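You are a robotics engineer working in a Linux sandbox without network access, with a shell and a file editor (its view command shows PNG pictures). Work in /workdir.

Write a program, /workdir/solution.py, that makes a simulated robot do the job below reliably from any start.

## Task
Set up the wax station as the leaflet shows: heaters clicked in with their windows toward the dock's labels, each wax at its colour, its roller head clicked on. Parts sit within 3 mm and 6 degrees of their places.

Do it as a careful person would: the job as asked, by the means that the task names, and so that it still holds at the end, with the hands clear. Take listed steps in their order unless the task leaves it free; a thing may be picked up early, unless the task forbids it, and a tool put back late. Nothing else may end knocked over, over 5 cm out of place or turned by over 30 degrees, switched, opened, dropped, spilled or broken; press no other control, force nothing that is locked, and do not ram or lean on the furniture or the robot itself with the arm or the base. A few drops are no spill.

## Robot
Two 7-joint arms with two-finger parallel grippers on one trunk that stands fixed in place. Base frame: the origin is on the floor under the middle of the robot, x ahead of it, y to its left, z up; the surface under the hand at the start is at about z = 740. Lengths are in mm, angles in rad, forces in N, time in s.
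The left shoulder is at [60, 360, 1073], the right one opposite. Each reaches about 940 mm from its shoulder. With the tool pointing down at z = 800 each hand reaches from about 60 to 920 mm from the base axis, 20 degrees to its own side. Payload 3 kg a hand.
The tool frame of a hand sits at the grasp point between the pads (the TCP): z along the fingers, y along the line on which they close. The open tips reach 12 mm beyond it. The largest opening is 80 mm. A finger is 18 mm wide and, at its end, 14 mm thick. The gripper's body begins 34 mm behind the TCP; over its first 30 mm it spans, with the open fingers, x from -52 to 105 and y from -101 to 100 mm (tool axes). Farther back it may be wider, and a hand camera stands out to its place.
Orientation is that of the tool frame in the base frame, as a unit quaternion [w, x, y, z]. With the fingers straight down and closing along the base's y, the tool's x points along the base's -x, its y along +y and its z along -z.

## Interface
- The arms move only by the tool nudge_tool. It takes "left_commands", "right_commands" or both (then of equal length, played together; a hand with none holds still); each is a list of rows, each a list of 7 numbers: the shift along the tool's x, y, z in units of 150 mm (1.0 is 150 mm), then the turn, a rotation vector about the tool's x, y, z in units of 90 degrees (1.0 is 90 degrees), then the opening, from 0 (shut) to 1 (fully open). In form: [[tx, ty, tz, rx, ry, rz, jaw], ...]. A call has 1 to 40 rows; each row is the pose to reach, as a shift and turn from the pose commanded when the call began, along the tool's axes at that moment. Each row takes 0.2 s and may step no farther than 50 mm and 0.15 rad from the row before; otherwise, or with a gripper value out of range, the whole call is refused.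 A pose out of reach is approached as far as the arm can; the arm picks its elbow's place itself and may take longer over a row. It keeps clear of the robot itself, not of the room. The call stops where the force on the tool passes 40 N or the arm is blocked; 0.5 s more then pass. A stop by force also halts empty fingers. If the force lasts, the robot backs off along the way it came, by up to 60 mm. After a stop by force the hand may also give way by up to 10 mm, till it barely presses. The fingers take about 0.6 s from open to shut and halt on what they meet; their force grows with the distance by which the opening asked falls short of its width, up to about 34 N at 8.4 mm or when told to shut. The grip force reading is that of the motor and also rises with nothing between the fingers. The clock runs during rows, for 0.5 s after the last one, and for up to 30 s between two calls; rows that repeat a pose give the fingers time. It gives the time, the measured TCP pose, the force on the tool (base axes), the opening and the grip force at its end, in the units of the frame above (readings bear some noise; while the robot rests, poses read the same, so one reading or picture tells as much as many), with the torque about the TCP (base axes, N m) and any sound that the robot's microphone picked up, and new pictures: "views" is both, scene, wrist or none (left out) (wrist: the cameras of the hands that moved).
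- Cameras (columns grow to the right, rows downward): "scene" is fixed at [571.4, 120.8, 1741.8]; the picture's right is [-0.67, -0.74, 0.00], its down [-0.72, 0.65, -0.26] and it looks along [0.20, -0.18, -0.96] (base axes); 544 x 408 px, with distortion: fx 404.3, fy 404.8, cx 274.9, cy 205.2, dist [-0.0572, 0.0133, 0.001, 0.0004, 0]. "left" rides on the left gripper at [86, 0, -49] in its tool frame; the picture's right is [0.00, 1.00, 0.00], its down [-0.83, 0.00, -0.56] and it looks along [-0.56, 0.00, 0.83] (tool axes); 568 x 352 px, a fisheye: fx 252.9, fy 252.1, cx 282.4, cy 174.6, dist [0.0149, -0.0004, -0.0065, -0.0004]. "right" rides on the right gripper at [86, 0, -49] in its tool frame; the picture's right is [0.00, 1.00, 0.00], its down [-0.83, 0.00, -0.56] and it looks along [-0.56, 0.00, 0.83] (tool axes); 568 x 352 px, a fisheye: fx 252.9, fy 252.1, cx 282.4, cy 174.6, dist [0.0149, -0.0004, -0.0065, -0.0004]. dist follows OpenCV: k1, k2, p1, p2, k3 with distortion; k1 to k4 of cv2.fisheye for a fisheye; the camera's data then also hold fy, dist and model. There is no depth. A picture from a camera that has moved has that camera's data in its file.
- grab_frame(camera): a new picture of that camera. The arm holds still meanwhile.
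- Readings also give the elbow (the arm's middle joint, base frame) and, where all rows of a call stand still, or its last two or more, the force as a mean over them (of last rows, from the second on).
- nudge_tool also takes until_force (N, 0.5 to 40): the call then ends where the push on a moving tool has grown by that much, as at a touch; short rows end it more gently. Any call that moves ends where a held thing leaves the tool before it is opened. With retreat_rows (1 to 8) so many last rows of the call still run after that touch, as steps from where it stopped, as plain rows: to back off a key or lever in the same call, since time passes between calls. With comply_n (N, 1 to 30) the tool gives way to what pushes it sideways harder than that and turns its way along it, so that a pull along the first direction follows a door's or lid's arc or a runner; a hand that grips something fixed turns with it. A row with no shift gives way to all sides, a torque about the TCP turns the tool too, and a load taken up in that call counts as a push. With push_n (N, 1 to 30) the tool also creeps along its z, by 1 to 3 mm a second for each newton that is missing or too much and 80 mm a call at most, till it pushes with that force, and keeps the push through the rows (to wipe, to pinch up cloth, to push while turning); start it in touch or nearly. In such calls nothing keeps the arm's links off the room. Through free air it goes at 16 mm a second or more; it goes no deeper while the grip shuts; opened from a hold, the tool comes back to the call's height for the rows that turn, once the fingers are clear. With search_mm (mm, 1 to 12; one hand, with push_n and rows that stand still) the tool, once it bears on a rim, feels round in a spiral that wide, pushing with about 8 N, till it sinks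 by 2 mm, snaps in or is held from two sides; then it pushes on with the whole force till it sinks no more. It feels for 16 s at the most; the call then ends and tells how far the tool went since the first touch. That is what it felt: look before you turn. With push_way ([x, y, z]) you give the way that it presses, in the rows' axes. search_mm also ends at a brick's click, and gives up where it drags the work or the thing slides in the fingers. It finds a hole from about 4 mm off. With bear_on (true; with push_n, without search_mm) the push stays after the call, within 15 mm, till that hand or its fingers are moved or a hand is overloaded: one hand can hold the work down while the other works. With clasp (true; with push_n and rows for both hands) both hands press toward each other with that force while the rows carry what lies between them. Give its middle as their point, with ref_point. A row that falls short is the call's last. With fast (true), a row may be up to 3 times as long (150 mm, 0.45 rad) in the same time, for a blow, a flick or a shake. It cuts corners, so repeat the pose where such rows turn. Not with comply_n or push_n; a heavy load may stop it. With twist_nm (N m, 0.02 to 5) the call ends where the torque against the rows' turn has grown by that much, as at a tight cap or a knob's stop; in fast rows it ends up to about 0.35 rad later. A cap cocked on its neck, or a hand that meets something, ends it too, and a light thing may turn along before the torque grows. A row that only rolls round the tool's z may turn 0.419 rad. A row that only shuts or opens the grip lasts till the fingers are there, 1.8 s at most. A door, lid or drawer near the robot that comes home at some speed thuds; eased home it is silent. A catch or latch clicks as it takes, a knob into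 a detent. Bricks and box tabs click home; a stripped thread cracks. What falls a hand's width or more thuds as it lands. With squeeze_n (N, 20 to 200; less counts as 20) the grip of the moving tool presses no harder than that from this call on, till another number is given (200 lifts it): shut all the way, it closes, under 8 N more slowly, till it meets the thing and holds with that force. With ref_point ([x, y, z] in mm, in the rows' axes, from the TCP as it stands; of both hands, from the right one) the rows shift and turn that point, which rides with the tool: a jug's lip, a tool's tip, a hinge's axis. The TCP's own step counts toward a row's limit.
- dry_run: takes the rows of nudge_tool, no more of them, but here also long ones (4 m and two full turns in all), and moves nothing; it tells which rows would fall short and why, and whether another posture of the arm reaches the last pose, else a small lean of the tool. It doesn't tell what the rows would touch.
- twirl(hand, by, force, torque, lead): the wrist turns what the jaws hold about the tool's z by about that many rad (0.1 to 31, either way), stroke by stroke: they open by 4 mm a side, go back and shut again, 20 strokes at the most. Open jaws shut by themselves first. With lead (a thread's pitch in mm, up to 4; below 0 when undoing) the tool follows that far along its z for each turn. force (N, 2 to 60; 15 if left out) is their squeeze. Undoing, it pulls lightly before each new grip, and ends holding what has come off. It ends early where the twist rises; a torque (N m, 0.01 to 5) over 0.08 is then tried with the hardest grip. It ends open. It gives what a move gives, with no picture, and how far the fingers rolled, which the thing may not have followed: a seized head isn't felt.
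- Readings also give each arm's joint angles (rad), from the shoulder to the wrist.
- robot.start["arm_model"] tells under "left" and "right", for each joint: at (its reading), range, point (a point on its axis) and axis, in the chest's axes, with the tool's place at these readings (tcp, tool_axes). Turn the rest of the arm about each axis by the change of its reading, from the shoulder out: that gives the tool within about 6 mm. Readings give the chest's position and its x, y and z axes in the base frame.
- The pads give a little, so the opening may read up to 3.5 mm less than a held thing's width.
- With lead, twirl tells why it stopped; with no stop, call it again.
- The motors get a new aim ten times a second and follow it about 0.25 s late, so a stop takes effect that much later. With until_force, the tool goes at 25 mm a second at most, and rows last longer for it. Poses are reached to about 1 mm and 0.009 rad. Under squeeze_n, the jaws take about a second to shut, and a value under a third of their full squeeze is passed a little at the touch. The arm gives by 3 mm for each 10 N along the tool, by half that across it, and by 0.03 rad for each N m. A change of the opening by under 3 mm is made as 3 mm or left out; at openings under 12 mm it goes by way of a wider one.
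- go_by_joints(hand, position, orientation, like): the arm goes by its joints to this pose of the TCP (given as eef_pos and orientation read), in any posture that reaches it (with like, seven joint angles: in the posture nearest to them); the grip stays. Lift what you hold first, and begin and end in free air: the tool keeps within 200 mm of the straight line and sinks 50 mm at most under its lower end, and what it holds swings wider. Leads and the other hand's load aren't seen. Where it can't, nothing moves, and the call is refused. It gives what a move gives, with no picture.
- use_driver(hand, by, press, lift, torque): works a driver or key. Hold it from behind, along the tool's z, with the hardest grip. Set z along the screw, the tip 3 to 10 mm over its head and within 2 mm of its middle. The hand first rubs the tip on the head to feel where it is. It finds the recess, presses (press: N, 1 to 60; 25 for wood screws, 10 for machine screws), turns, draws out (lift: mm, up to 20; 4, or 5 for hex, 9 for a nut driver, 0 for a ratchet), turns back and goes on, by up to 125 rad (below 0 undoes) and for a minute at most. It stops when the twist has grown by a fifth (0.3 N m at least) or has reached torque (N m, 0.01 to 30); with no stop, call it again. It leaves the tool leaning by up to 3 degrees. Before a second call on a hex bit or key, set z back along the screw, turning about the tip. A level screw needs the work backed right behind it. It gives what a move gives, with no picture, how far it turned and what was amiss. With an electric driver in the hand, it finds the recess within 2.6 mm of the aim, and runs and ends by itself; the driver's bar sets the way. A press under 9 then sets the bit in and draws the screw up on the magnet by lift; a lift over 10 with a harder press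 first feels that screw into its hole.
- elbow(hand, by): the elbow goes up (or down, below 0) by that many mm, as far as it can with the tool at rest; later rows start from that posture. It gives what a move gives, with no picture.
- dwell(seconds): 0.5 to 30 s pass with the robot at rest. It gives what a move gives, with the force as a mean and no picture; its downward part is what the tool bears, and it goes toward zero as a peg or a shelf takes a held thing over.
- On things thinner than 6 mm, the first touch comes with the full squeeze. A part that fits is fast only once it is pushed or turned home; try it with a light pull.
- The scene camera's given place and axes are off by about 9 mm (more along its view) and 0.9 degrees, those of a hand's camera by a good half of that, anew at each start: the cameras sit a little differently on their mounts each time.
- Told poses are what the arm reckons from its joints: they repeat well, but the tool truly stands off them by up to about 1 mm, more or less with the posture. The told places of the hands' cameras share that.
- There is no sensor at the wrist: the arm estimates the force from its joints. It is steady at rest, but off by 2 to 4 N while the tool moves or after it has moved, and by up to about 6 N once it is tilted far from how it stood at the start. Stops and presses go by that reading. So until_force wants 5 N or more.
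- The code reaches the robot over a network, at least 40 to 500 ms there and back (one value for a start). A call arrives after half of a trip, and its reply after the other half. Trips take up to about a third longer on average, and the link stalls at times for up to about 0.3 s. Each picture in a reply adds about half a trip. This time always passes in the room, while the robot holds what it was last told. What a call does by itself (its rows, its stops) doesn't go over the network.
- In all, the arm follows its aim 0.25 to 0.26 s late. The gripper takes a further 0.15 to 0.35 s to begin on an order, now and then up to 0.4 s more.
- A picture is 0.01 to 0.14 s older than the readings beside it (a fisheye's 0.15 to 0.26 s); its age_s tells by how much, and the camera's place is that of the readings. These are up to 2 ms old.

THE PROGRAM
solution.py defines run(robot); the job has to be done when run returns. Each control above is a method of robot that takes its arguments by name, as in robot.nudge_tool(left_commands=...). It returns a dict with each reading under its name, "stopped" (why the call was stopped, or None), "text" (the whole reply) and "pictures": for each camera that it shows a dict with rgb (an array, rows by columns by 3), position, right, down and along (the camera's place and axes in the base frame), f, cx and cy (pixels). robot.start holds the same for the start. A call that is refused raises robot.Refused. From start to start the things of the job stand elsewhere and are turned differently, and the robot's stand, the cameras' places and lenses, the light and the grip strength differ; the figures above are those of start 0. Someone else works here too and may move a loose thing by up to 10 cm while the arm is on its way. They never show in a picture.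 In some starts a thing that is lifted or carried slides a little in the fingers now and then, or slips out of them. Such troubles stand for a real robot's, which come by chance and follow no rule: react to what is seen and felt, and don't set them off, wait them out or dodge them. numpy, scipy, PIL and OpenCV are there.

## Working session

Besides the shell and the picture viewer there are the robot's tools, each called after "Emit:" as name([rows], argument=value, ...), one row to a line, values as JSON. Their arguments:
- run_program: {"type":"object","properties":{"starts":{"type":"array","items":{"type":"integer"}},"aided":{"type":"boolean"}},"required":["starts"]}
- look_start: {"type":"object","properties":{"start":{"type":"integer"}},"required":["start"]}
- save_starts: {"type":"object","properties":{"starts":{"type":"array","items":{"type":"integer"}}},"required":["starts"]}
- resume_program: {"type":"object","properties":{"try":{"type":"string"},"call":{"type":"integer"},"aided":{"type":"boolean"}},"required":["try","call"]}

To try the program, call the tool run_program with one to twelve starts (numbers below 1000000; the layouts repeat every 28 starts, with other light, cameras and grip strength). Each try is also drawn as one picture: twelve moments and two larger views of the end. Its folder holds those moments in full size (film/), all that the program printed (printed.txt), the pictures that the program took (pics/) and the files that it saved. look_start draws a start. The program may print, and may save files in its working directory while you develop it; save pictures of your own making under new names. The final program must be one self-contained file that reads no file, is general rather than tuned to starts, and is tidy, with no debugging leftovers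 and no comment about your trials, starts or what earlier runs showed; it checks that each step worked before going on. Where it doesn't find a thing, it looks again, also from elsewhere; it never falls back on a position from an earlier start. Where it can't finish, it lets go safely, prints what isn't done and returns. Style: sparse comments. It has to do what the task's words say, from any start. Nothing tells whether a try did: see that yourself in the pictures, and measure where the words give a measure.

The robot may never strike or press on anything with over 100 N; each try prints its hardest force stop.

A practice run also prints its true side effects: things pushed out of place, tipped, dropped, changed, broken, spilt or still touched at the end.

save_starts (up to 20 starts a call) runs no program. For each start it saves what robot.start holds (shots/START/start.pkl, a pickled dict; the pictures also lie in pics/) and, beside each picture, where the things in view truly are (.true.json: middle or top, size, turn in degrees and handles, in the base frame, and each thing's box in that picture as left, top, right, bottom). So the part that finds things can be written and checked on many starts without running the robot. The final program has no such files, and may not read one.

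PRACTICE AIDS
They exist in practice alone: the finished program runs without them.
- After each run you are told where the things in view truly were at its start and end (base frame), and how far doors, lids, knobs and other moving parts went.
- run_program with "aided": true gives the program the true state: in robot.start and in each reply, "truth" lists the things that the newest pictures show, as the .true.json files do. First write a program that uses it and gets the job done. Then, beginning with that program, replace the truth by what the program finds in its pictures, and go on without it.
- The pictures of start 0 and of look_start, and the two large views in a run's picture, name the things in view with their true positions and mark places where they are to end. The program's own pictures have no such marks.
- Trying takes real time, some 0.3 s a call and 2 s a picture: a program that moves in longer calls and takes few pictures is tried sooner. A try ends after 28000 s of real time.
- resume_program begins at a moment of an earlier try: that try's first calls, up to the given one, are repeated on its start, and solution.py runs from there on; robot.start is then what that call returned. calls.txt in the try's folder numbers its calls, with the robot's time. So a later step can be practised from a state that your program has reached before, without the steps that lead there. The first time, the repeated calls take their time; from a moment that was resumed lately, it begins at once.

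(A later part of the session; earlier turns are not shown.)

Emit:
run_program(starts=[0,1,4,7,15,21], aided=true)

```text
start 0: the program ran to its end; ended at 2317 s after 1455 calls; force stops 0; side effects: none; picture: runs/022_start0/film.png
truly, at the start (base frame, mm): wax heater dock middle [853.0, -26.0, 766.0], turned -90.0 degrees; honey wax cartridge middle [785.0, -313.0, 806.0], turned -58.0 degrees; clear roller cover middle [733.0, 84.0, 772.0], turned -86.0 degrees; rose wax cartridge middle [854.0, -288.0, 806.0], turned -86.0 degrees; clear roller cover middle [733.0, -16.0, 772.0], turned -93.0 degrees; aloe wax cartridge middle [698.0, -422.0, 752.0], turned -173.0 degrees; clear roller cover middle [716.0, -98.0, 772.0], turned -154.0 degrees; after wax oil bottle middle [668.0, -186.0, 804.0], turned -90.0 degrees; roll-on heater middle [673.0, 229.0, 798.0], turned -82.0 degrees; yellow roller head middle [653.0, 14.0, 762.0], turned -85.0 degrees; roll-on heater middle [763.0, 217.0, 798.0], turned -95.0 degrees; pink roller head middle [653.0, -76.0, 762.0], turned -98.0 degrees; roll-on heater middle [853.0, 229.0, 798.0], turned -87.0 degrees; green roller head middle [653.0, 104.0, 762.0], turned -90.0 degrees; scrap tray middle [885.0, -425.0, 752.0], turned -90.0 degrees; wax station board middle [768.0, -26.0, 744.0], turned -90.0 degrees
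truly, at the end (base frame, mm): wax heater dock middle [853.0, -26.0, 766.0], turned -90.0 degrees; honey wax cartridge middle [858.0, 78.0, 832.0], turned -90.0 degrees; clear roller cover middle [858.0, -71.0, 890.0], turned -90.0 degrees; rose wax cartridge middle [858.0, 3.0, 832.0], turned -90.0 degrees; clear roller cover middle [859.0, 79.0, 890.0], turned -90.0 degrees; aloe wax cartridge middle [858.0, -72.0, 832.0], turned -91.0 degrees; clear roller cover middle [762.0, -489.0, 764.0], turned -150.0 degrees; after wax oil bottle middle [858.0, -141.0, 822.0], turned 90.0 degrees; roll-on heater middle [858.0, 4.0, 816.0], turned -90.0 degrees; yellow roller head middle [859.0, 78.0, 896.0], turned -90.0 degrees; roll-on heater middle [858.0, 79.0, 816.0], turned -90.0 degrees; pink roller head middle [858.0, 3.0, 896.0], turned -90.0 degrees; roll-on heater middle [858.0, -71.0, 816.0], turned -90.0 degrees; green roller head middle [858.0, -72.0, 896.0], turned -90.0 degrees; scrap tray middle [885.0, -425.0, 752.0], turned -90.0 degrees
Not done: the cover at the pink label isn't in place.

start 1: the program ran to its end; ended at 1049 s after 586 calls; force stops 0; side effects: none; picture: runs/022_start1/film.png
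truly, at the start (base frame, mm): wax heater dock middle [842.0, 72.0, 766.0], turned -90.0 degrees; honey wax cartridge middle [720.0, -224.0, 806.0], turned -120.0 degrees; clear roller cover middle [722.0, 182.0, 772.0], turned -86.0 degrees; rose wax cartridge middle [842.0, -190.0, 806.0], turned -86.0 degrees; clear roller cover middle [706.0, 119.0, 772.0], turned 178.0 degrees; aloe wax cartridge middle [654.0, -246.0, 806.0], turned -26.0 degrees; clear roller cover middle [753.0, -5.0, 772.0], turned -106.0 degrees; after wax oil bottle middle [657.0, -88.0, 804.0], turned -90.0 degrees; roll-on heater middle [662.0, 327.0, 798.0], turned -82.0 degrees; yellow roller head middle [642.0, 112.0, 762.0], turned -85.0 degrees; roll-on heater middle [752.0, 315.0, 798.0], turned -95.0 degrees; pink roller head middle [642.0, 22.0, 762.0], turned -98.0 degrees; roll-on heater middle [842.0, 327.0, 798.0], turned -87.0 degrees; green roller head middle [642.0, 202.0, 762.0], turned -90.0 degrees; wax station board middle [757.0, 72.0, 744.0], turned -90.0 degrees; scrap tray middle [885.0, -325.0, 752.0], turned -90.0 degrees
truly, at the end (base frame, mm): wax heater dock middle [842.0, 72.0, 766.0], turned -90.0 degrees; honey wax cartridge middle [846.0, 178.0, 832.0], turned -90.0 degrees; clear roller cover middle [846.0, 101.0, 890.0], turned -90.0 degrees; rose wax cartridge middle [847.0, 102.0, 832.0], turned -90.0 degrees; clear roller cover middle [847.0, 178.0, 890.0], turned 90.0 degrees; aloe wax cartridge middle [847.0, 27.0, 832.0], turned 89.0 degrees; clear roller cover middle [846.0, 26.0, 890.0], turned -91.0 degrees; after wax oil bottle middle [847.0, -43.0, 822.0], turned -90.0 degrees; roll-on heater middle [847.0, 27.0, 816.0], turned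 -91.0 degrees; yellow roller head middle [846.0, 178.0, 896.0], turned -90.0 degrees; roll-on heater middle [847.0, 177.0, 816.0], turned -90.0 degrees; pink roller head middle [847.0, 102.0, 896.0], turned -91.0 degrees; roll-on heater middle [847.0, 102.0, 816.0], turned -90.0 degrees; green roller head middle [847.0, 27.0, 896.0], turned -91.0 degrees; scrap tray middle [885.0, -325.0, 752.0], turned -90.0 degrees

start 4: the program ran to its end; ended at 1427 s after 742 calls; force stops 0; side effects: none; picture: runs/022_start4/film.png
truly, at the start (base frame, mm): wax heater dock middle [855.0, 20.0, 766.0], turned -90.0 degrees; honey wax cartridge middle [722.0, -375.0, 752.0], turned 143.0 degrees; clear roller cover middle [735.0, 130.0, 772.0], turned -86.0 degrees; rose wax cartridge middle [855.0, -242.0, 806.0], turned -86.0 degrees; clear roller cover middle [720.0, 44.0, 772.0], turned 131.0 degrees; aloe wax cartridge middle [697.0, -273.0, 806.0], turned -150.0 degrees; clear roller cover middle [751.0, -42.0, 772.0], turned 83.0 degrees; after wax oil bottle middle [670.0, -140.0, 804.0], turned -90.0 degrees; roll-on heater middle [675.0, 275.0, 798.0], turned -82.0 degrees; yellow roller head middle [655.0, 60.0, 762.0], turned -85.0 degrees; roll-on heater middle [765.0, 263.0, 798.0], turned -95.0 degrees; pink roller head middle [655.0, -30.0, 762.0], turned -98.0 degrees; roll-on heater middle [855.0, 275.0, 798.0], turned -87.0 degrees; green roller head middle [655.0, 150.0, 762.0], turned -90.0 degrees; wax station board middle [770.0, 20.0, 744.0], turned -90.0 degrees
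truly, at the end (base frame, mm): wax heater dock middle [855.0, 20.0, 766.0], turned -90.0 degrees; honey wax cartridge middle [860.0, 125.0, 832.0], turned -91.0 degrees; clear roller cover middle [860.0, 125.0, 890.0], turned -91.0 degrees; rose wax cartridge middle [860.0, 50.0, 832.0], turned -90.0 degrees; clear roller cover middle [859.0, -26.0, 890.0], turned 90.0 degrees; aloe wax cartridge middle [860.0, -25.0, 832.0], turned -90.0 degrees; clear roller cover middle [751.0, -42.0, 772.0], turned 83.0 degrees; after wax oil bottle middle [860.0, -95.0, 822.0], turned 80.0 degrees; roll-on heater middle [860.0, -25.0, 816.0], turned -90.0 degrees; yellow roller head middle [860.0, 125.0, 896.0], turned -91.0 degrees; roll-on heater middle [860.0, 125.0, 816.0], turned -91.0 degrees; pink roller head middle [757.0, 51.0, 762.0], turned -70.0 degrees; roll-on heater middle [860.0, 50.0, 816.0], turned -90.0 degrees; green roller head middle [860.0, -25.0, 896.0], turned -90.0 degrees; scrap tray middle [885.0, -375.0, 752.0], turned -90.0 degrees
Not done: the head at the pink label isn't in place.
Not done: the cover at the pink label isn't in place.

start 7: the program ran to its end; ended at 1170 s after 673 calls; force stops 0; side effects: none; picture: runs/022_start7/film.png
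truly, at the start (base frame, mm): wax heater dock middle [855.0, 20.0, 766.0], turned -90.0 degrees; honey wax cartridge middle [717.0, -233.0, 806.0], turned 57.0 degrees; clear roller cover middle [735.0, 130.0, 772.0], turned -86.0 degrees; rose wax cartridge middle [855.0, -242.0, 806.0], turned -86.0 degrees; clear roller cover middle [718.0, 7.0, 772.0], turned 13.0 degrees; aloe wax cartridge middle [660.0, -367.0, 752.0], turned -28.0 degrees; clear roller cover middle [740.0, -78.0, 772.0], turned 2.0 degrees; after wax oil bottle middle [670.0, -140.0, 804.0], turned -90.0 degrees; roll-on heater middle [675.0, 275.0, 798.0], turned -82.0 degrees; yellow roller head middle [655.0, 60.0, 762.0], turned -85.0 degrees; roll-on heater middle [765.0, 263.0, 798.0], turned -95.0 degrees; pink roller head middle [655.0, -30.0, 762.0], turned -98.0 degrees; roll-on heater middle [855.0, 275.0, 798.0], turned -87.0 degrees; green roller head middle [655.0, 150.0, 762.0], turned -90.0 degrees; wax station board middle [770.0, 20.0, 744.0], turned -90.0 degrees
truly, at the end (base frame, mm): wax heater dock middle [856.0, 20.0, 766.0], turned -90.0 degrees; honey wax cartridge middle [862.0, 125.0, 832.0], turned 90.0 degrees; clear roller cover middle [673.0, 203.0, 763.0], turned -83.0 degrees; rose wax cartridge middle [855.0, -242.0, 806.0], turned -86.0 degrees; clear roller cover middle [862.0, 125.0, 890.0], turned 90.0 degrees; aloe wax cartridge middle [861.0, -25.0, 832.0], turned 90.0 degrees; clear roller cover middle [861.0, -25.0, 890.0], turned 90.0 degrees; after wax oil bottle middle [860.0, -95.0, 822.0], turned 89.0 degrees; roll-on heater middle [782.0, 121.0, 778.0], turned 0.0 degrees; yellow roller head middle [862.0, 125.0, 896.0], turned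 -90.0 degrees; roll-on heater middle [862.0, 125.0, 816.0], turned -90.0 degrees; pink roller head middle [655.0, -30.0, 762.0], turned -98.0 degrees; roll-on heater middle [861.0, -25.0, 816.0], turned -90.0 degrees; green roller head middle [861.0, -25.0, 896.0], turned -91.0 degrees; scrap tray middle [885.0, -375.0, 752.0], turned -90.0 degrees
Not done: the heater at the pink label isn't in place.
Not done: the wax at the pink label isn't in place.
Not done: the head at the pink label isn't in place.
Not done: the cover at the pink label isn't in place.

start 15: the program ran to its end; ended at 1767 s after 1121 calls; force stops 0; side effects: none; picture: runs/022_start15/film.png
truly, at the start (base frame, mm): wax heater dock middle [847.0, 29.0, 766.0], turned -90.0 degrees; honey wax cartridge middle [705.0, -384.0, 752.0], turned -36.0 degrees; clear roller cover middle [727.0, 139.0, 772.0], turned -86.0 degrees; rose wax cartridge middle [848.0, -233.0, 806.0], turned -86.0 degrees; clear roller cover middle [739.0, 43.0, 772.0], turned 9.0 degrees; aloe wax cartridge middle [614.0, -365.0, 752.0], turned 163.0 degrees; clear roller cover middle [728.0, -22.0, 772.0], turned -141.0 degrees; after wax oil bottle middle [663.0, -131.0, 804.0], turned -90.0 degrees; roll-on heater middle [667.0, 284.0, 798.0], turned -82.0 degrees; yellow roller head middle [647.0, 69.0, 762.0], turned -85.0 degrees; roll-on heater middle [757.0, 272.0, 798.0], turned -95.0 degrees; pink roller head middle [647.0, -21.0, 762.0], turned -98.0 degrees; roll-on heater middle [847.0, 284.0, 798.0], turned -87.0 degrees; green roller head middle [647.0, 159.0, 762.0], turned -90.0 degrees; wax station board middle [762.0, 29.0, 744.0], turned -90.0 degrees
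truly, at the end (base frame, mm): wax heater dock middle [848.0, 29.0, 766.0], turned -90.0 degrees; honey wax cartridge middle [853.0, 134.0, 832.0], turned 90.0 degrees; clear roller cover middle [852.0, 134.0, 890.0], turned -90.0 degrees; rose wax cartridge middle [852.0, 59.0, 832.0], turned -90.0 degrees; clear roller cover middle [739.0, 43.0, 772.0], turned 9.0 degrees; aloe wax cartridge middle [852.0, -16.0, 832.0], turned -89.0 degrees; clear roller cover middle [729.0, -22.0, 772.0], turned -141.0 degrees; after wax oil bottle middle [852.0, -86.0, 822.0], turned -90.0 degrees; roll-on heater middle [853.0, -16.0, 816.0], turned -89.0 degrees; yellow roller head middle [853.0, 134.0, 896.0], turned -89.0 degrees; roll-on heater middle [853.0, 59.0, 816.0], turned -90.0 degrees; pink roller head middle [728.0, 23.0, 810.0], turned -92.0 degrees; roll-on heater middle [852.0, 134.0, 816.0], turned -90.0 degrees; green roller head middle [852.0, -16.0, 896.0], turned -89.0 degrees; scrap tray middle [885.0, -375.0, 752.0], turned -90.0 degrees
Not done: the head at the pink label isn't in place.
Not done: the cover at the pink label isn't in place.
Not done: the cover at the green label isn't in place.

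start 21: the program ran to its end; ended at 2071 s after 1179 calls; force stops 1, the hardest at 43 N; side effects: none; picture: runs/022_start21/film.png
truly, at the start (base frame, mm): wax heater dock middle [855.0, 20.0, 766.0], turned -90.0 degrees; honey wax cartridge middle [632.0, -379.0, 752.0], turned -50.0 degrees; clear roller cover middle [735.0, 130.0, 772.0], turned -86.0 degrees; rose wax cartridge middle [855.0, -242.0, 806.0], turned -86.0 degrees; clear roller cover middle [764.0, 33.0, 772.0], turned 105.0 degrees; aloe wax cartridge middle [675.0, -230.0, 806.0], turned -81.0 degrees; clear roller cover middle [735.0, -70.0, 772.0], turned -83.0 degrees; after wax oil bottle middle [670.0, -140.0, 804.0], turned -90.0 degrees; roll-on heater middle [675.0, 275.0, 798.0], turned -82.0 degrees; yellow roller head middle [655.0, 60.0, 762.0], turned -85.0 degrees; roll-on heater middle [765.0, 263.0, 798.0], turned -95.0 degrees; pink roller head middle [655.0, -30.0, 762.0], turned -98.0 degrees; roll-on heater middle [855.0, 275.0, 798.0], turned -87.0 degrees; green roller head middle [655.0, 150.0, 762.0], turned -90.0 degrees
truly, at the end (base frame, mm): wax heater dock middle [855.0, 20.0, 766.0], turned -90.0 degrees; honey wax cartridge middle [860.0, 125.0, 832.0], turned 90.0 degrees; clear roller cover middle [775.0, 248.0, 772.0], turned 172.0 degrees; rose wax cartridge middle [860.0, 50.0, 832.0], turned -91.0 degrees; clear roller cover middle [860.0, 126.0, 890.0], turned 90.0 degrees; aloe wax cartridge middle [860.0, -25.0, 832.0], turned -90.0 degrees; clear roller cover middle [716.0, 7.0, 763.0], turned 14.0 degrees; after wax oil bottle middle [860.0, -95.0, 822.0], turned -90.0 degrees; roll-on heater middle [860.0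, -25.0, 816.0], turned -90.0 degrees; yellow roller head middle [860.0, 125.0, 896.0], turned -89.0 degrees; roll-on heater middle [860.0, 125.0, 816.0], turned -90.0 degrees; pink roller head middle [860.0, 50.0, 896.0], turned -90.0 degrees; roll-on heater middle [860.0, 50.0, 816.0], turned -90.0 degrees; green roller head middle [860.0, -25.0, 896.0], turned -90.0 degrees; scrap tray middle [885.0, -375.0, 752.0], turned -90.0 degrees
Not done: the cover at the pink label isn't in place.
Not done: the cover at the green label isn't in place.
```

```bash
cd /workdir
cat > dev/ev <<'EOF'
#!/bin/bash
# ev RUN [width]: drops, searches, setbacks and the plans that followed them
/workdir/dev/lg $1 400 | grep -v '^    ' | awk '/^=====/{h=$0; on=0; next} /^plan/{p=$0; next} /DROPPED|SETBACK|NOTE/{on=1; if(h){print h; h=""}} on&&/before grip/&&p{print p; p=""} on&&/DROPPED|SETBACK|search|NOTE|UNSEEN|SLID/{print}' | grep -v "slipped out$" | sed 's/roller //; s/SETBACK/!!/; s/outside a move //; s/to bring a .*//; s/\.[0-9]\([] ]\)/\1/g; s/\.\([] ]\)/\1/g; s/true-me/err/' | uniq -c | sed 's/^ *1 //; s/^ *\([0-9]*\) /\1x /' | cut -c1-${2:-130}
EOF
chmod +x dev/ev; dev/ev 022_start0 | head -120
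```

```text
===== heater green
x DROPPED heater 20 22 [805 -53 812]
!! the heater slipped out at [814 -71 813]
search heater 0.14 at [743 -50 767] yaw -96 tilt 87 | err [10 -5 38] yaw -144 tilt 50
search cover 0.37 at [733 -14 772] yaw 88 tilt 0 | err [-0 -1 -0] yaw -93 tilt 0
search heater 0.16 at [767 -62 779] yaw 128 tilt 88 | err [-13 6 26] yaw -144 tilt 50
search heater 0.15 at [756 -46 766] yaw 81 tilt 88 | err [-2 -9 39] yaw -144 tilt 50
search cover 0.34 at [733 -12 772] yaw 90 tilt 0 | err [-1 -0 -0] yaw -92 tilt 0
plan heater left c0 az -5 t 5v L613 -> az 20 t 5v L538 h81 to [683 218 748] up skew 0
x in hand heater 0.64 0.79 SLID change [-0 0 1] [0 -0 -0] at [683 217 813] yaw -70 tilt 1 | err [0 -0 -0] yaw -70 tilt 1
plan heater right c0 az 20 t 40^ L670 -> az 0 t 40^ L664 h86 SEAT
x DROPPED heater 12 17 [777 7 824]
!! the heater slipped out at [787 -13 825]
search heater 0.17 at [750 -33 771] yaw -176 tilt 92 | err [3 -22 34] yaw -144 tilt 50
search cover 0.34 at [733 -16 776] yaw -122 tilt 84 | err [-0 0 -4] yaw -93 tilt 0
search cover 0.33 at [712 -103 772] yaw -151 tilt 0 | err [-1 2 -0] yaw -152 tilt 0
search heater 0.55 at [773 18 798] yaw -83 tilt 0 | err [-0 0 -0] yaw -83 tilt 0
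plan heater right c0 az 7 t 40^ L627 -> az 0 t 40^ L664 h86 SEAT
!! the heater wasn't gripped
search heater 0.14 at [763 -62 768] yaw -65 tilt 85 | err [-9 6 37] yaw -144 tilt 50
search heater 0.49 at [772 17 798] yaw -84 tilt 0 | err [0 1 -0] yaw -83 tilt 0
plan heater right c0 az 6 t 40^ L626 -> az 0 t 40^ L664 h86 SEAT
!! the right hand met something on its way down
plan heater right c1 az 6 t 30^ L640 -> az 0 t 30^ L680 h86 SEAT
!! things aren't where they were
search pink head 0.41 at [654 -74 762] yaw 81 tilt 0 | err [-1 -1 -0] yaw -98 tilt 0
search cover 0.41 at [676 -105 763] yaw -143 tilt 79 | err [-1 -0 12] yaw -142 tilt 46
search cover 0.25 at [731 20 772] yaw 62 tilt 0 | err [-5 -0 -0] yaw -104 tilt 0
search oil bottle 0.38 at [669 -186 804] yaw -90 tilt 0 | err [-0 0 -0] yaw -90 tilt 0
search cover 0.50 at [729 23 772] yaw 76 tilt 0 | err [-3 -3 -0] yaw -104 tilt 0
plan heater right c2 az 6 t 40^ L623 -> az 0 t 40^ L662 h103 SEAT
!! things aren't where they were
search pink head 0.57 at [654 -75 762] yaw 81 tilt 0 | err [-1 -0 -0] yaw -98 tilt 0
search cover 0.37 at [727 20 772] yaw 75 tilt 0 | err [-1 -0 -0] yaw -104 tilt 0
plan heater left c15 az 4 t 55^ L609 -> az 0 t 55^ L711 h103 SEAT
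===== heater yellow
!! things aren't where they were
search oil bottle 0.36 at [669 -186 804] yaw -90 tilt 0 | err [-0 0 -0] yaw -90 tilt 0
search pink head 0.48 at [655 -75 762] yaw 79 tilt 0 | err [-2 -0 -0] yaw -98 tilt 0
plan heater left c1 az 6 t 30^ L631 -> az 0 t 30^ L677 h86 SEAT
!! things aren't where they were
search pink head 0.54 at [655 -74 762] yaw 82 tilt 0 | err [-2 -1 -0] yaw -98 tilt 0
plan heater left c2 az 6 t 40^ L614 -> az 0 t 40^ L658 h103 SEAT
===== heater pink
!! no way was found 
search heater 0.54 at [707 -38 775] yaw -69 tilt 89 | err [-0 -1 2] yaw -23 tilt 90
plan cover left c10 az -46 t 5v L678 -> az-100 t 45^ L581 h21 to [683 218 748] up skew -15
!! the cover wasn't gripped
search oil bottle 0.38 at [671 -185 804] yaw -90 tilt 0 | err [-2 -1 -0] yaw -90 tilt 0
search pink head 0.30 at [653 -74 762] yaw 80 tilt 0 | err [-0 -1 -0] yaw -98 tilt 0
search cover 0.42 at [678 -105 771] yaw 39 tilt 83 | err [-3 -0 4] yaw -142 tilt 46
search pink head 0.53 at [656 -74 762] yaw 81 tilt 0 | err [-3 -1 -0] yaw -98 tilt 0
plan cover left c18 az -29 t 5v L681 -> az-120 t 5^ L657 h33 to [761 182 763] lying skew -15
x in hand cover 0.04 0.14 0.16 UNSEEN
!! there is no room to put the cover down
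x in hand cover 0.08 0.16 0.15 UNSEEN
plan cover right c15 az -44 t 5^ L582 -> az 0 t 5v L634 h33 to [814 -471 755] lying skew 0
x in hand cover 0.16 0.30 0.32 SLID UNSEEN
plan heater right c17 az -16 t 25v L574 -> az -10 t 65^ L674 h76 to [728 158 748] up skew 15
x in hand heater 0.27 0.76 SLID change [-1 0 0] [-0 1 -0] at [730 157 813] yaw 170 tilt 1 | err [-1 2 1] yaw -11 tilt 3
plan heater left c3 az 80 t 45^ L648 -> az -0 t 45^ L683 h103 SEAT
===== wax yellow
x DROPPED honey wax 3 14 [777 -244 784]
search honey wax 0.53 at [782 -260 806] yaw 120 tilt 0 | err [-2 -1 -0] yaw -61 tilt 0
plan honey wax right c1 az 30 t 5v L624 -> az 20 t 5v L658 h105 to [759 -51 748] up skew 0
plan honey wax left c0 az 20 t 40^ L659 -> az 0 t 40^ L659 h90 SEAT
===== wax green
x DROPPED aloe wax 5 14 [679 -364 784]
search aloe wax 0.60 at [701 -435 750 ] yaw -17 tilt 91 | err [-3 -0 2 ] yaw 163 tilt 90
plan aloe wax right c4 az 70 t 26v L558 -> az -60 t 65^ L472 h84 to [670 -396 740] up skew 0
!! things aren't where they were
search cover 0.48 at [793 -464 754] yaw -83 tilt 91 | err [-1 -0 0] yaw 97 tilt 90
plan aloe wax right c2 az 73 t 45^ L570 -> az -60 t 45v L481 h86 to [685 -441 740] up skew 0
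plan aloe wax right c0 az -60 t 40^ L486 -> az 0 t 40^ L663 h90 SEAT
===== head pink
x DROPPED pink head 9 15 [776 -16 855]
!! the pink head slipped out at [783 -12 873]
search pink head 0.58 at [762 -22 762] yaw 87 tilt 0 | err [0 0 -0] yaw -93 tilt 0
plan pink head right c4 az -3 t 5v L684 -> az 40 t 5v L589 h20 to [639 8 748] up skew 0
plan pink head left c0 az 40 t 45^ L581 -> az 0 t 45^ L680 h18 SEAT
===== head green
x DROPPED green head 10 17 [782 -34 830]
!! the green head slipped out at [787 -37 852]
search green head 0.63 at [770 -20 762] yaw 88 tilt 0 | err [-0 -0 -0] yaw -92 tilt 0
plan green head right c5 az -2 t 5v L692 -> az -20 t 5v L565 h20 to [639 -51 748] up skew 0
plan green head right c0 az -20 t 40^ L521 -> az -0 t 40^ L657 h18 SEAT
===== cover yellow
x DROPPED cover 7 13 [793 80 857]
!! the cover slipped out at [796 80 878]
search cover 0.55 at [751 82 759] yaw 87 tilt 92 | err [-1 0 3] yaw -93 tilt 90
plan cover left c0 az 20 t 40^ L529 -> az 0 t 40^ L653 h47 SEAT
===== cover pink
!! things aren't where they were
search cover 0.04 at [618 170 772] yaw -3 tilt 0 | err [114 -86 -0] yaw -86 tilt 0
search cover 0.00 none
search cover 0.00 at [620 173 772] yaw 79 tilt 0 | err [112 -89 -0] yaw -86 tilt 0
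plan cover left c10 az 20 t 4v L662 -> az-180 t 5v L570 h31 to [662 83 763] lying skew 0
plan cover right c1 az 0 t 45^ L565 -> az 0 t 45v L565 h38 to [638 83 748] up skew 0
x in hand cover 0.50 0.69 SLID change [-0 -2 -2] [6 0 -0] at [644 83 785] yaw 90 tilt 6 | err [-4 0 0] yaw -91 tilt 176
plan cover right c0 az 0 t 45^ L567 -> az -0 t 45^ L680 h47 SEAT
x in hand cover 0.57 0.72 SLID change [0 2 3] [1 -0 0] at [815 2 945] yaw -90 tilt 1 | err [-0 0 -4] yaw -90 tilt 179
!! the cover didn't go in
plan cover left c2 az 0 t 40^ L480 -> az 0 t 40^ L685 h47 SEAT
!! the cover didn't go in
plan cover right c3 az 0 t 35^ L576 -> az -0 t 35^ L695 h47 SEAT
!! things aren't where they were
search cover 0.43 at [638 83 774] yaw 90 tilt 178 | err [-0 -0 -2] yaw -90 tilt 180
plan cover left c12 az -91 t 44v L526 -> az 60 t 45^ L578 h9 to [626 62 776] lying skew 0
!! things aren't where they were
search cover 0.43 at [638 83 773] yaw 91 tilt 178 | err [-0 -0 -1] yaw -90 tilt 180
plan cover left c14 az -86 t 36v L519 -> az 60 t 55^ L589 h8 to [626 62 776] lying skew 0
!! things aren't where they were
search cover 0.41 at [639 82 773] yaw 90 tilt 178 | err [-1 0 -1] yaw -90 tilt 180
plan cover left c12 az -88 t 44v L521 -> az 60 t 45^ L578 h9 to [626 62 776] lying skew 0
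!! things aren't where they were
search cover 0.43 at [638 83 774] yaw 90 tilt 178 | err [-0 -0 -2] yaw -90 tilt 180
plan cover left c12 az -91 t 43v L526 -> az 60 t 45^ L578 h9 to [626 62 776] lying skew 0
!! things aren't where they were
search cover 0.39 at [637 81 775 ] yaw 90 tilt 179 | err [0 1 -3 ] yaw -90 tilt 180
plan cover left c12 az -90 t 44v L524 -> az 60 t 45^ L578 h9 to [626 62 776] lying skew 0
```

```bash
cd /workdir; sed -i "s/| uniq -c | sed 's\/^ \*1 \/\/; s\/^ \*\\\\(\[0-9\]\*\\\\) \/\\\\1x \/'/| awk '!s[substr(\$0,1,40)]++ || \/^(==|!!| DROP)\/' | uniq/" dev/ev; tail -c 150 dev/ev; dev/ev 022_start4 115 | grep -v "slipped out at" | head -60; echo; dev/ev 022_start7 115 | grep -v "slipped out at" | head -50
```

```text
bring a .*//; s/\.[0-9]\([] ]\)/\1/g; s/\.\([] ]\)/\1/g; s/true-me/err/' | awk '!s[substr($0,1,40)]++ || /^(==|!!| DROP)/' | uniq | cut -c1-${2:-130}
===== heater yellow
 DROPPED heater 2 10 [775 236 793]
search heater 0.85 at [772 242 797] yaw -95 tilt 0 | err [-1 1 0] yaw -95 tilt 0
plan heater left c1 az -5 t 35^ L545 -> az -0 t 35^ L654 h86 SEAT
===== heater pink
 DROPPED heater 6 15 [846 223 872]
search heater 0.77 at [848 228 797] yaw -88 tilt 0 | err [-0 0 0] yaw -88 tilt 0
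plan heater left c3 az 2 t 40^ L612 -> az -0 t 40^ L671 h103 SEAT
===== wax yellow
!! things aren't where they were
search aloe wax 0.81 at [696 -272 805] yaw -151 tilt 0 | err [0 -0 0] yaw -150 tilt 0
search oil bottle 0.74 at [669 -139 803] yaw -90 tilt 0 | err [0 -1 0] yaw -90 tilt 0
plan honey wax right c9 az 47 t 26v L541 -> az -0 t 65^ L651 h59 to [641 220 747] up skew 0
plan honey wax left c1 az -0 t 30^ L432 -> az -0 t 30^ L663 h90 SEAT
===== head pink
 DROPPED pink head 11 14 [798 40 905]
search pink head 0.71 at [757 50 761] yaw 110 tilt 0 | err [-0 0 0] yaw -70 tilt 0
plan cover left c2 az-176 t 5^ L648 -> az 80 t 5^ L658 h41 to [791 235 747] up skew 0
plan pink head left c4 az 20 t 5v L670 -> az 60 t 5v L498 h20 to [641 310 747] up skew 0
!! things aren't where they were
search pink head 0.77 at [758 50 761] yaw 110 tilt 0 | err [-1 0 0] yaw -70 tilt 0
plan pink head left c4 az 20 t 5v L671 -> az 60 t 5v L498 h20 to [641 310 747] up skew 0
!! things aren't where they were
search pink head 0.76 at [758 50 761] yaw 110 tilt 0 | err [-1 0 0] yaw -70 tilt 0
!! things aren't where they were
search pink head 0.70 at [758 50 761] yaw 110 tilt 0 | err [-1 0 0] yaw -70 tilt 0
!! things aren't where they were
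search pink head 0.73 at [758 50 761] yaw 110 tilt 0 | err [-1 0 0] yaw -70 tilt 0
!! things aren't where they were
search pink head 0.75 at [758 50 761] yaw 110 tilt 0 | err [-1 0 0] yaw -70 tilt 0
!! things aren't where they were
===== bottle blue
 DROPPED oil bottle 6 10 [740 -113 825]
search oil bottle 0.74 at [730 -245 765] yaw 55 tilt 93 | err [1 -0 -0] yaw -124 tilt 90
plan oil bottle right c13 az 145 t 28v L672 -> az -50 t 65^ L489 h49 to [639 -214 747] up skew 0
plan oil bottle right c11 az-170 t 45^ L681 -> az 15 t 45^ L644 h110 SEAT

===== heater green
 DROPPED heater 17 21 [783 41 824]
search heater 0.78 at [777 130 778] yaw 70 tilt 90 | err [0 -0 -0] yaw 2 tilt 90
plan heater left c5 az -5 t 40^ L529 -> az -0 t 40^ L705 h86 SEAT
search heater 0.75 at [698 261 765] yaw -94 tilt 91 | err [0 -1 0] yaw -94 tilt 90
plan heater left c3 az 3 t 45^ L611 -> az -0 t 45^ L700 h86 SEAT
===== heater yellow
search heater 0.73 at [683 244 768] yaw -89 tilt 90 | err [-0 -1 -2] yaw -89 tilt 90
plan heater right c2 az 1 t 45^ L684 -> az 80 t 45v L672 h94 to [684 220 747] up skew 0
plan heater left c0 az-100 t 40^ L565 -> az 0 t 40^ L647 h86 SEAT
 in hand heater 0.04 0.42 SLID 0.80 SLID change [1 12 -25] [6 -0 -0] at [821 126 838] yaw -91 tilt 6 | err [0 -1 -0
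===== heater pink
 DROPPED cover 8 18 [700 221 806]
search cover 0.58 at [672 206 765] yaw 98 tilt 92 | err [0 -0 3] yaw -82 tilt 90
plan heater left c19 az -87 t 35v L637 -> az -90 t 55^ L624 h93 to [759 250 747] up skew 30
!! the heater wasn't gripped
search heater 0.76 at [781 127 776] yaw -62 tilt 89 | err [0 -1 1] yaw -5 tilt 90
plan heater left c19 az -84 t 34v L632 -> az 70 t 55^ L665 h93 to [729 100 747] up skew 30
!! the heater wasn't gripped
search heater 0.80 at [781 125 777] yaw 93 tilt 89 | err [0 0 0] yaw -5 tilt 90
plan heater left c20 az -82 t 34v L630 -> az -90 t 55^ L624 h93 to [759 250 747] up skew 30
!! the heater wasn't gripped
search heater 0.63 at [781 122 777] yaw 24 tilt 90 | err [0 -1 0] yaw -5 tilt 90
!! no way was found 
search heater 0.70 at [781 122 776] yaw -138 tilt 90 | err [0 -1 1] yaw -5 tilt 90
!! no way was found 
search heater 0.78 at [781 122 776] yaw 89 tilt 89 | err [0 -1 1] yaw -5 tilt 90
!! no way was found 
===== wax yellow
 DROPPED honey wax 3 21 [727 -178 782]
search honey wax 0.69 at [723 -195 805] yaw 60 tilt 0 | err [0 0 0] yaw 60 tilt 0
plan honey wax right c1 az -30 t 5v L583 -> az 20 t 5v L492 h89 to [639 -214 747] up skew 0
!! things aren't where they were
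search cover 0.79 at [739 -77 771] yaw -178 tilt 0 | err [0 -0 0] yaw 2 tilt 0
plan honey wax right c1 az -31 t 5v L583 -> az 20 t 5v L492 h105 to [639 -214 747] up skew 0
plan honey wax left c0 az 20 t 40^ L688 -> az -0 t 40^ L645 h90 SEAT
===== wax green
 DROPPED aloe wax 6 16 [691 -319 801]
search aloe wax 0.53 at [689 -390 752 ] yaw -25 tilt 91 | err [-0 0 0 ] yaw -25 tilt 90
plan aloe wax right c4 az 57 t 27v L514 -> az -60 t 65^ L503 h84 to [699 -379 739] up skew 0
 in hand aloe wax 0.59 0.97 SLID change [-0 4 -2] [1 0 0 ] at [700 -382 810 ] yaw -150 tilt 2 | err [0 -0 -0 ] yaw 
plan aloe wax right c0 az -60 t 40^ L505 -> az -0 t 40^ L683 h90 SEAT
===== head green
!! things aren't where they were
search cover 0.62 at [673 206 767] yaw -82 tilt 91 | err [-0 -0 1] yaw -82 tilt 90
plan green head left c7 az 90 t 25^ L589 -> az -90 t 25^ L536 h19 to [639 85 747] up skew 0
 DROPPED green head 17 24 [650 112 791]
search green head 0.77 at [654 110 761] yaw 5 tilt 0 | err [0 -0 0] yaw 5 tilt 0
plan green head left c7 az 95 t 40^ L646 -> az -0 t 40^ L701 h18 SEAT
```

```bash
cd /workdir; wc -l dev/src/*.py; ls runs | tail -30; cat dev/build.sh
```

```text
  226 dev/src/10_geom.py
  304 dev/src/20_vision.py
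  241 dev/src/30_find.py
  184 dev/src/40_arm.py
  289 dev/src/50_plan.py
  537 dev/src/60_job.py
 1781 total
009_start52
009_start67
010_start26
011_start26
012_start1
013_start1
014_start1
015_start1
016_start1
017_start1
018_start1
019_start1
020_start280
020_start282
020_start285
020_start291
021_start311
021_start312
021_start315
021_start319
021_start323
021_start329
021_start332
021_start334
022_start0
022_start1
022_start15
022_start21
022_start4
022_start7
#!/bin/bash
# build.sh [final | extra python lines / files / runs/X/state_N.pk ...]
cd /workdir
if [ "$1" = final ]; then cat dev/src/*.py | grep -v '#DBG' > solution.py; else cat dev/src/*.py dev/debug.py > solution.py
for a in "$@"; do case "$a" in *.pk) n=${a##*_}; echo "RESUME=(${n%.pk},'$(base64 -w0 $a)')";; *.py) cat "$a";; *) echo "$a";; esac >> solution.py; done; fi
python3 -m py_compile solution.py && wc -l solution.py
```

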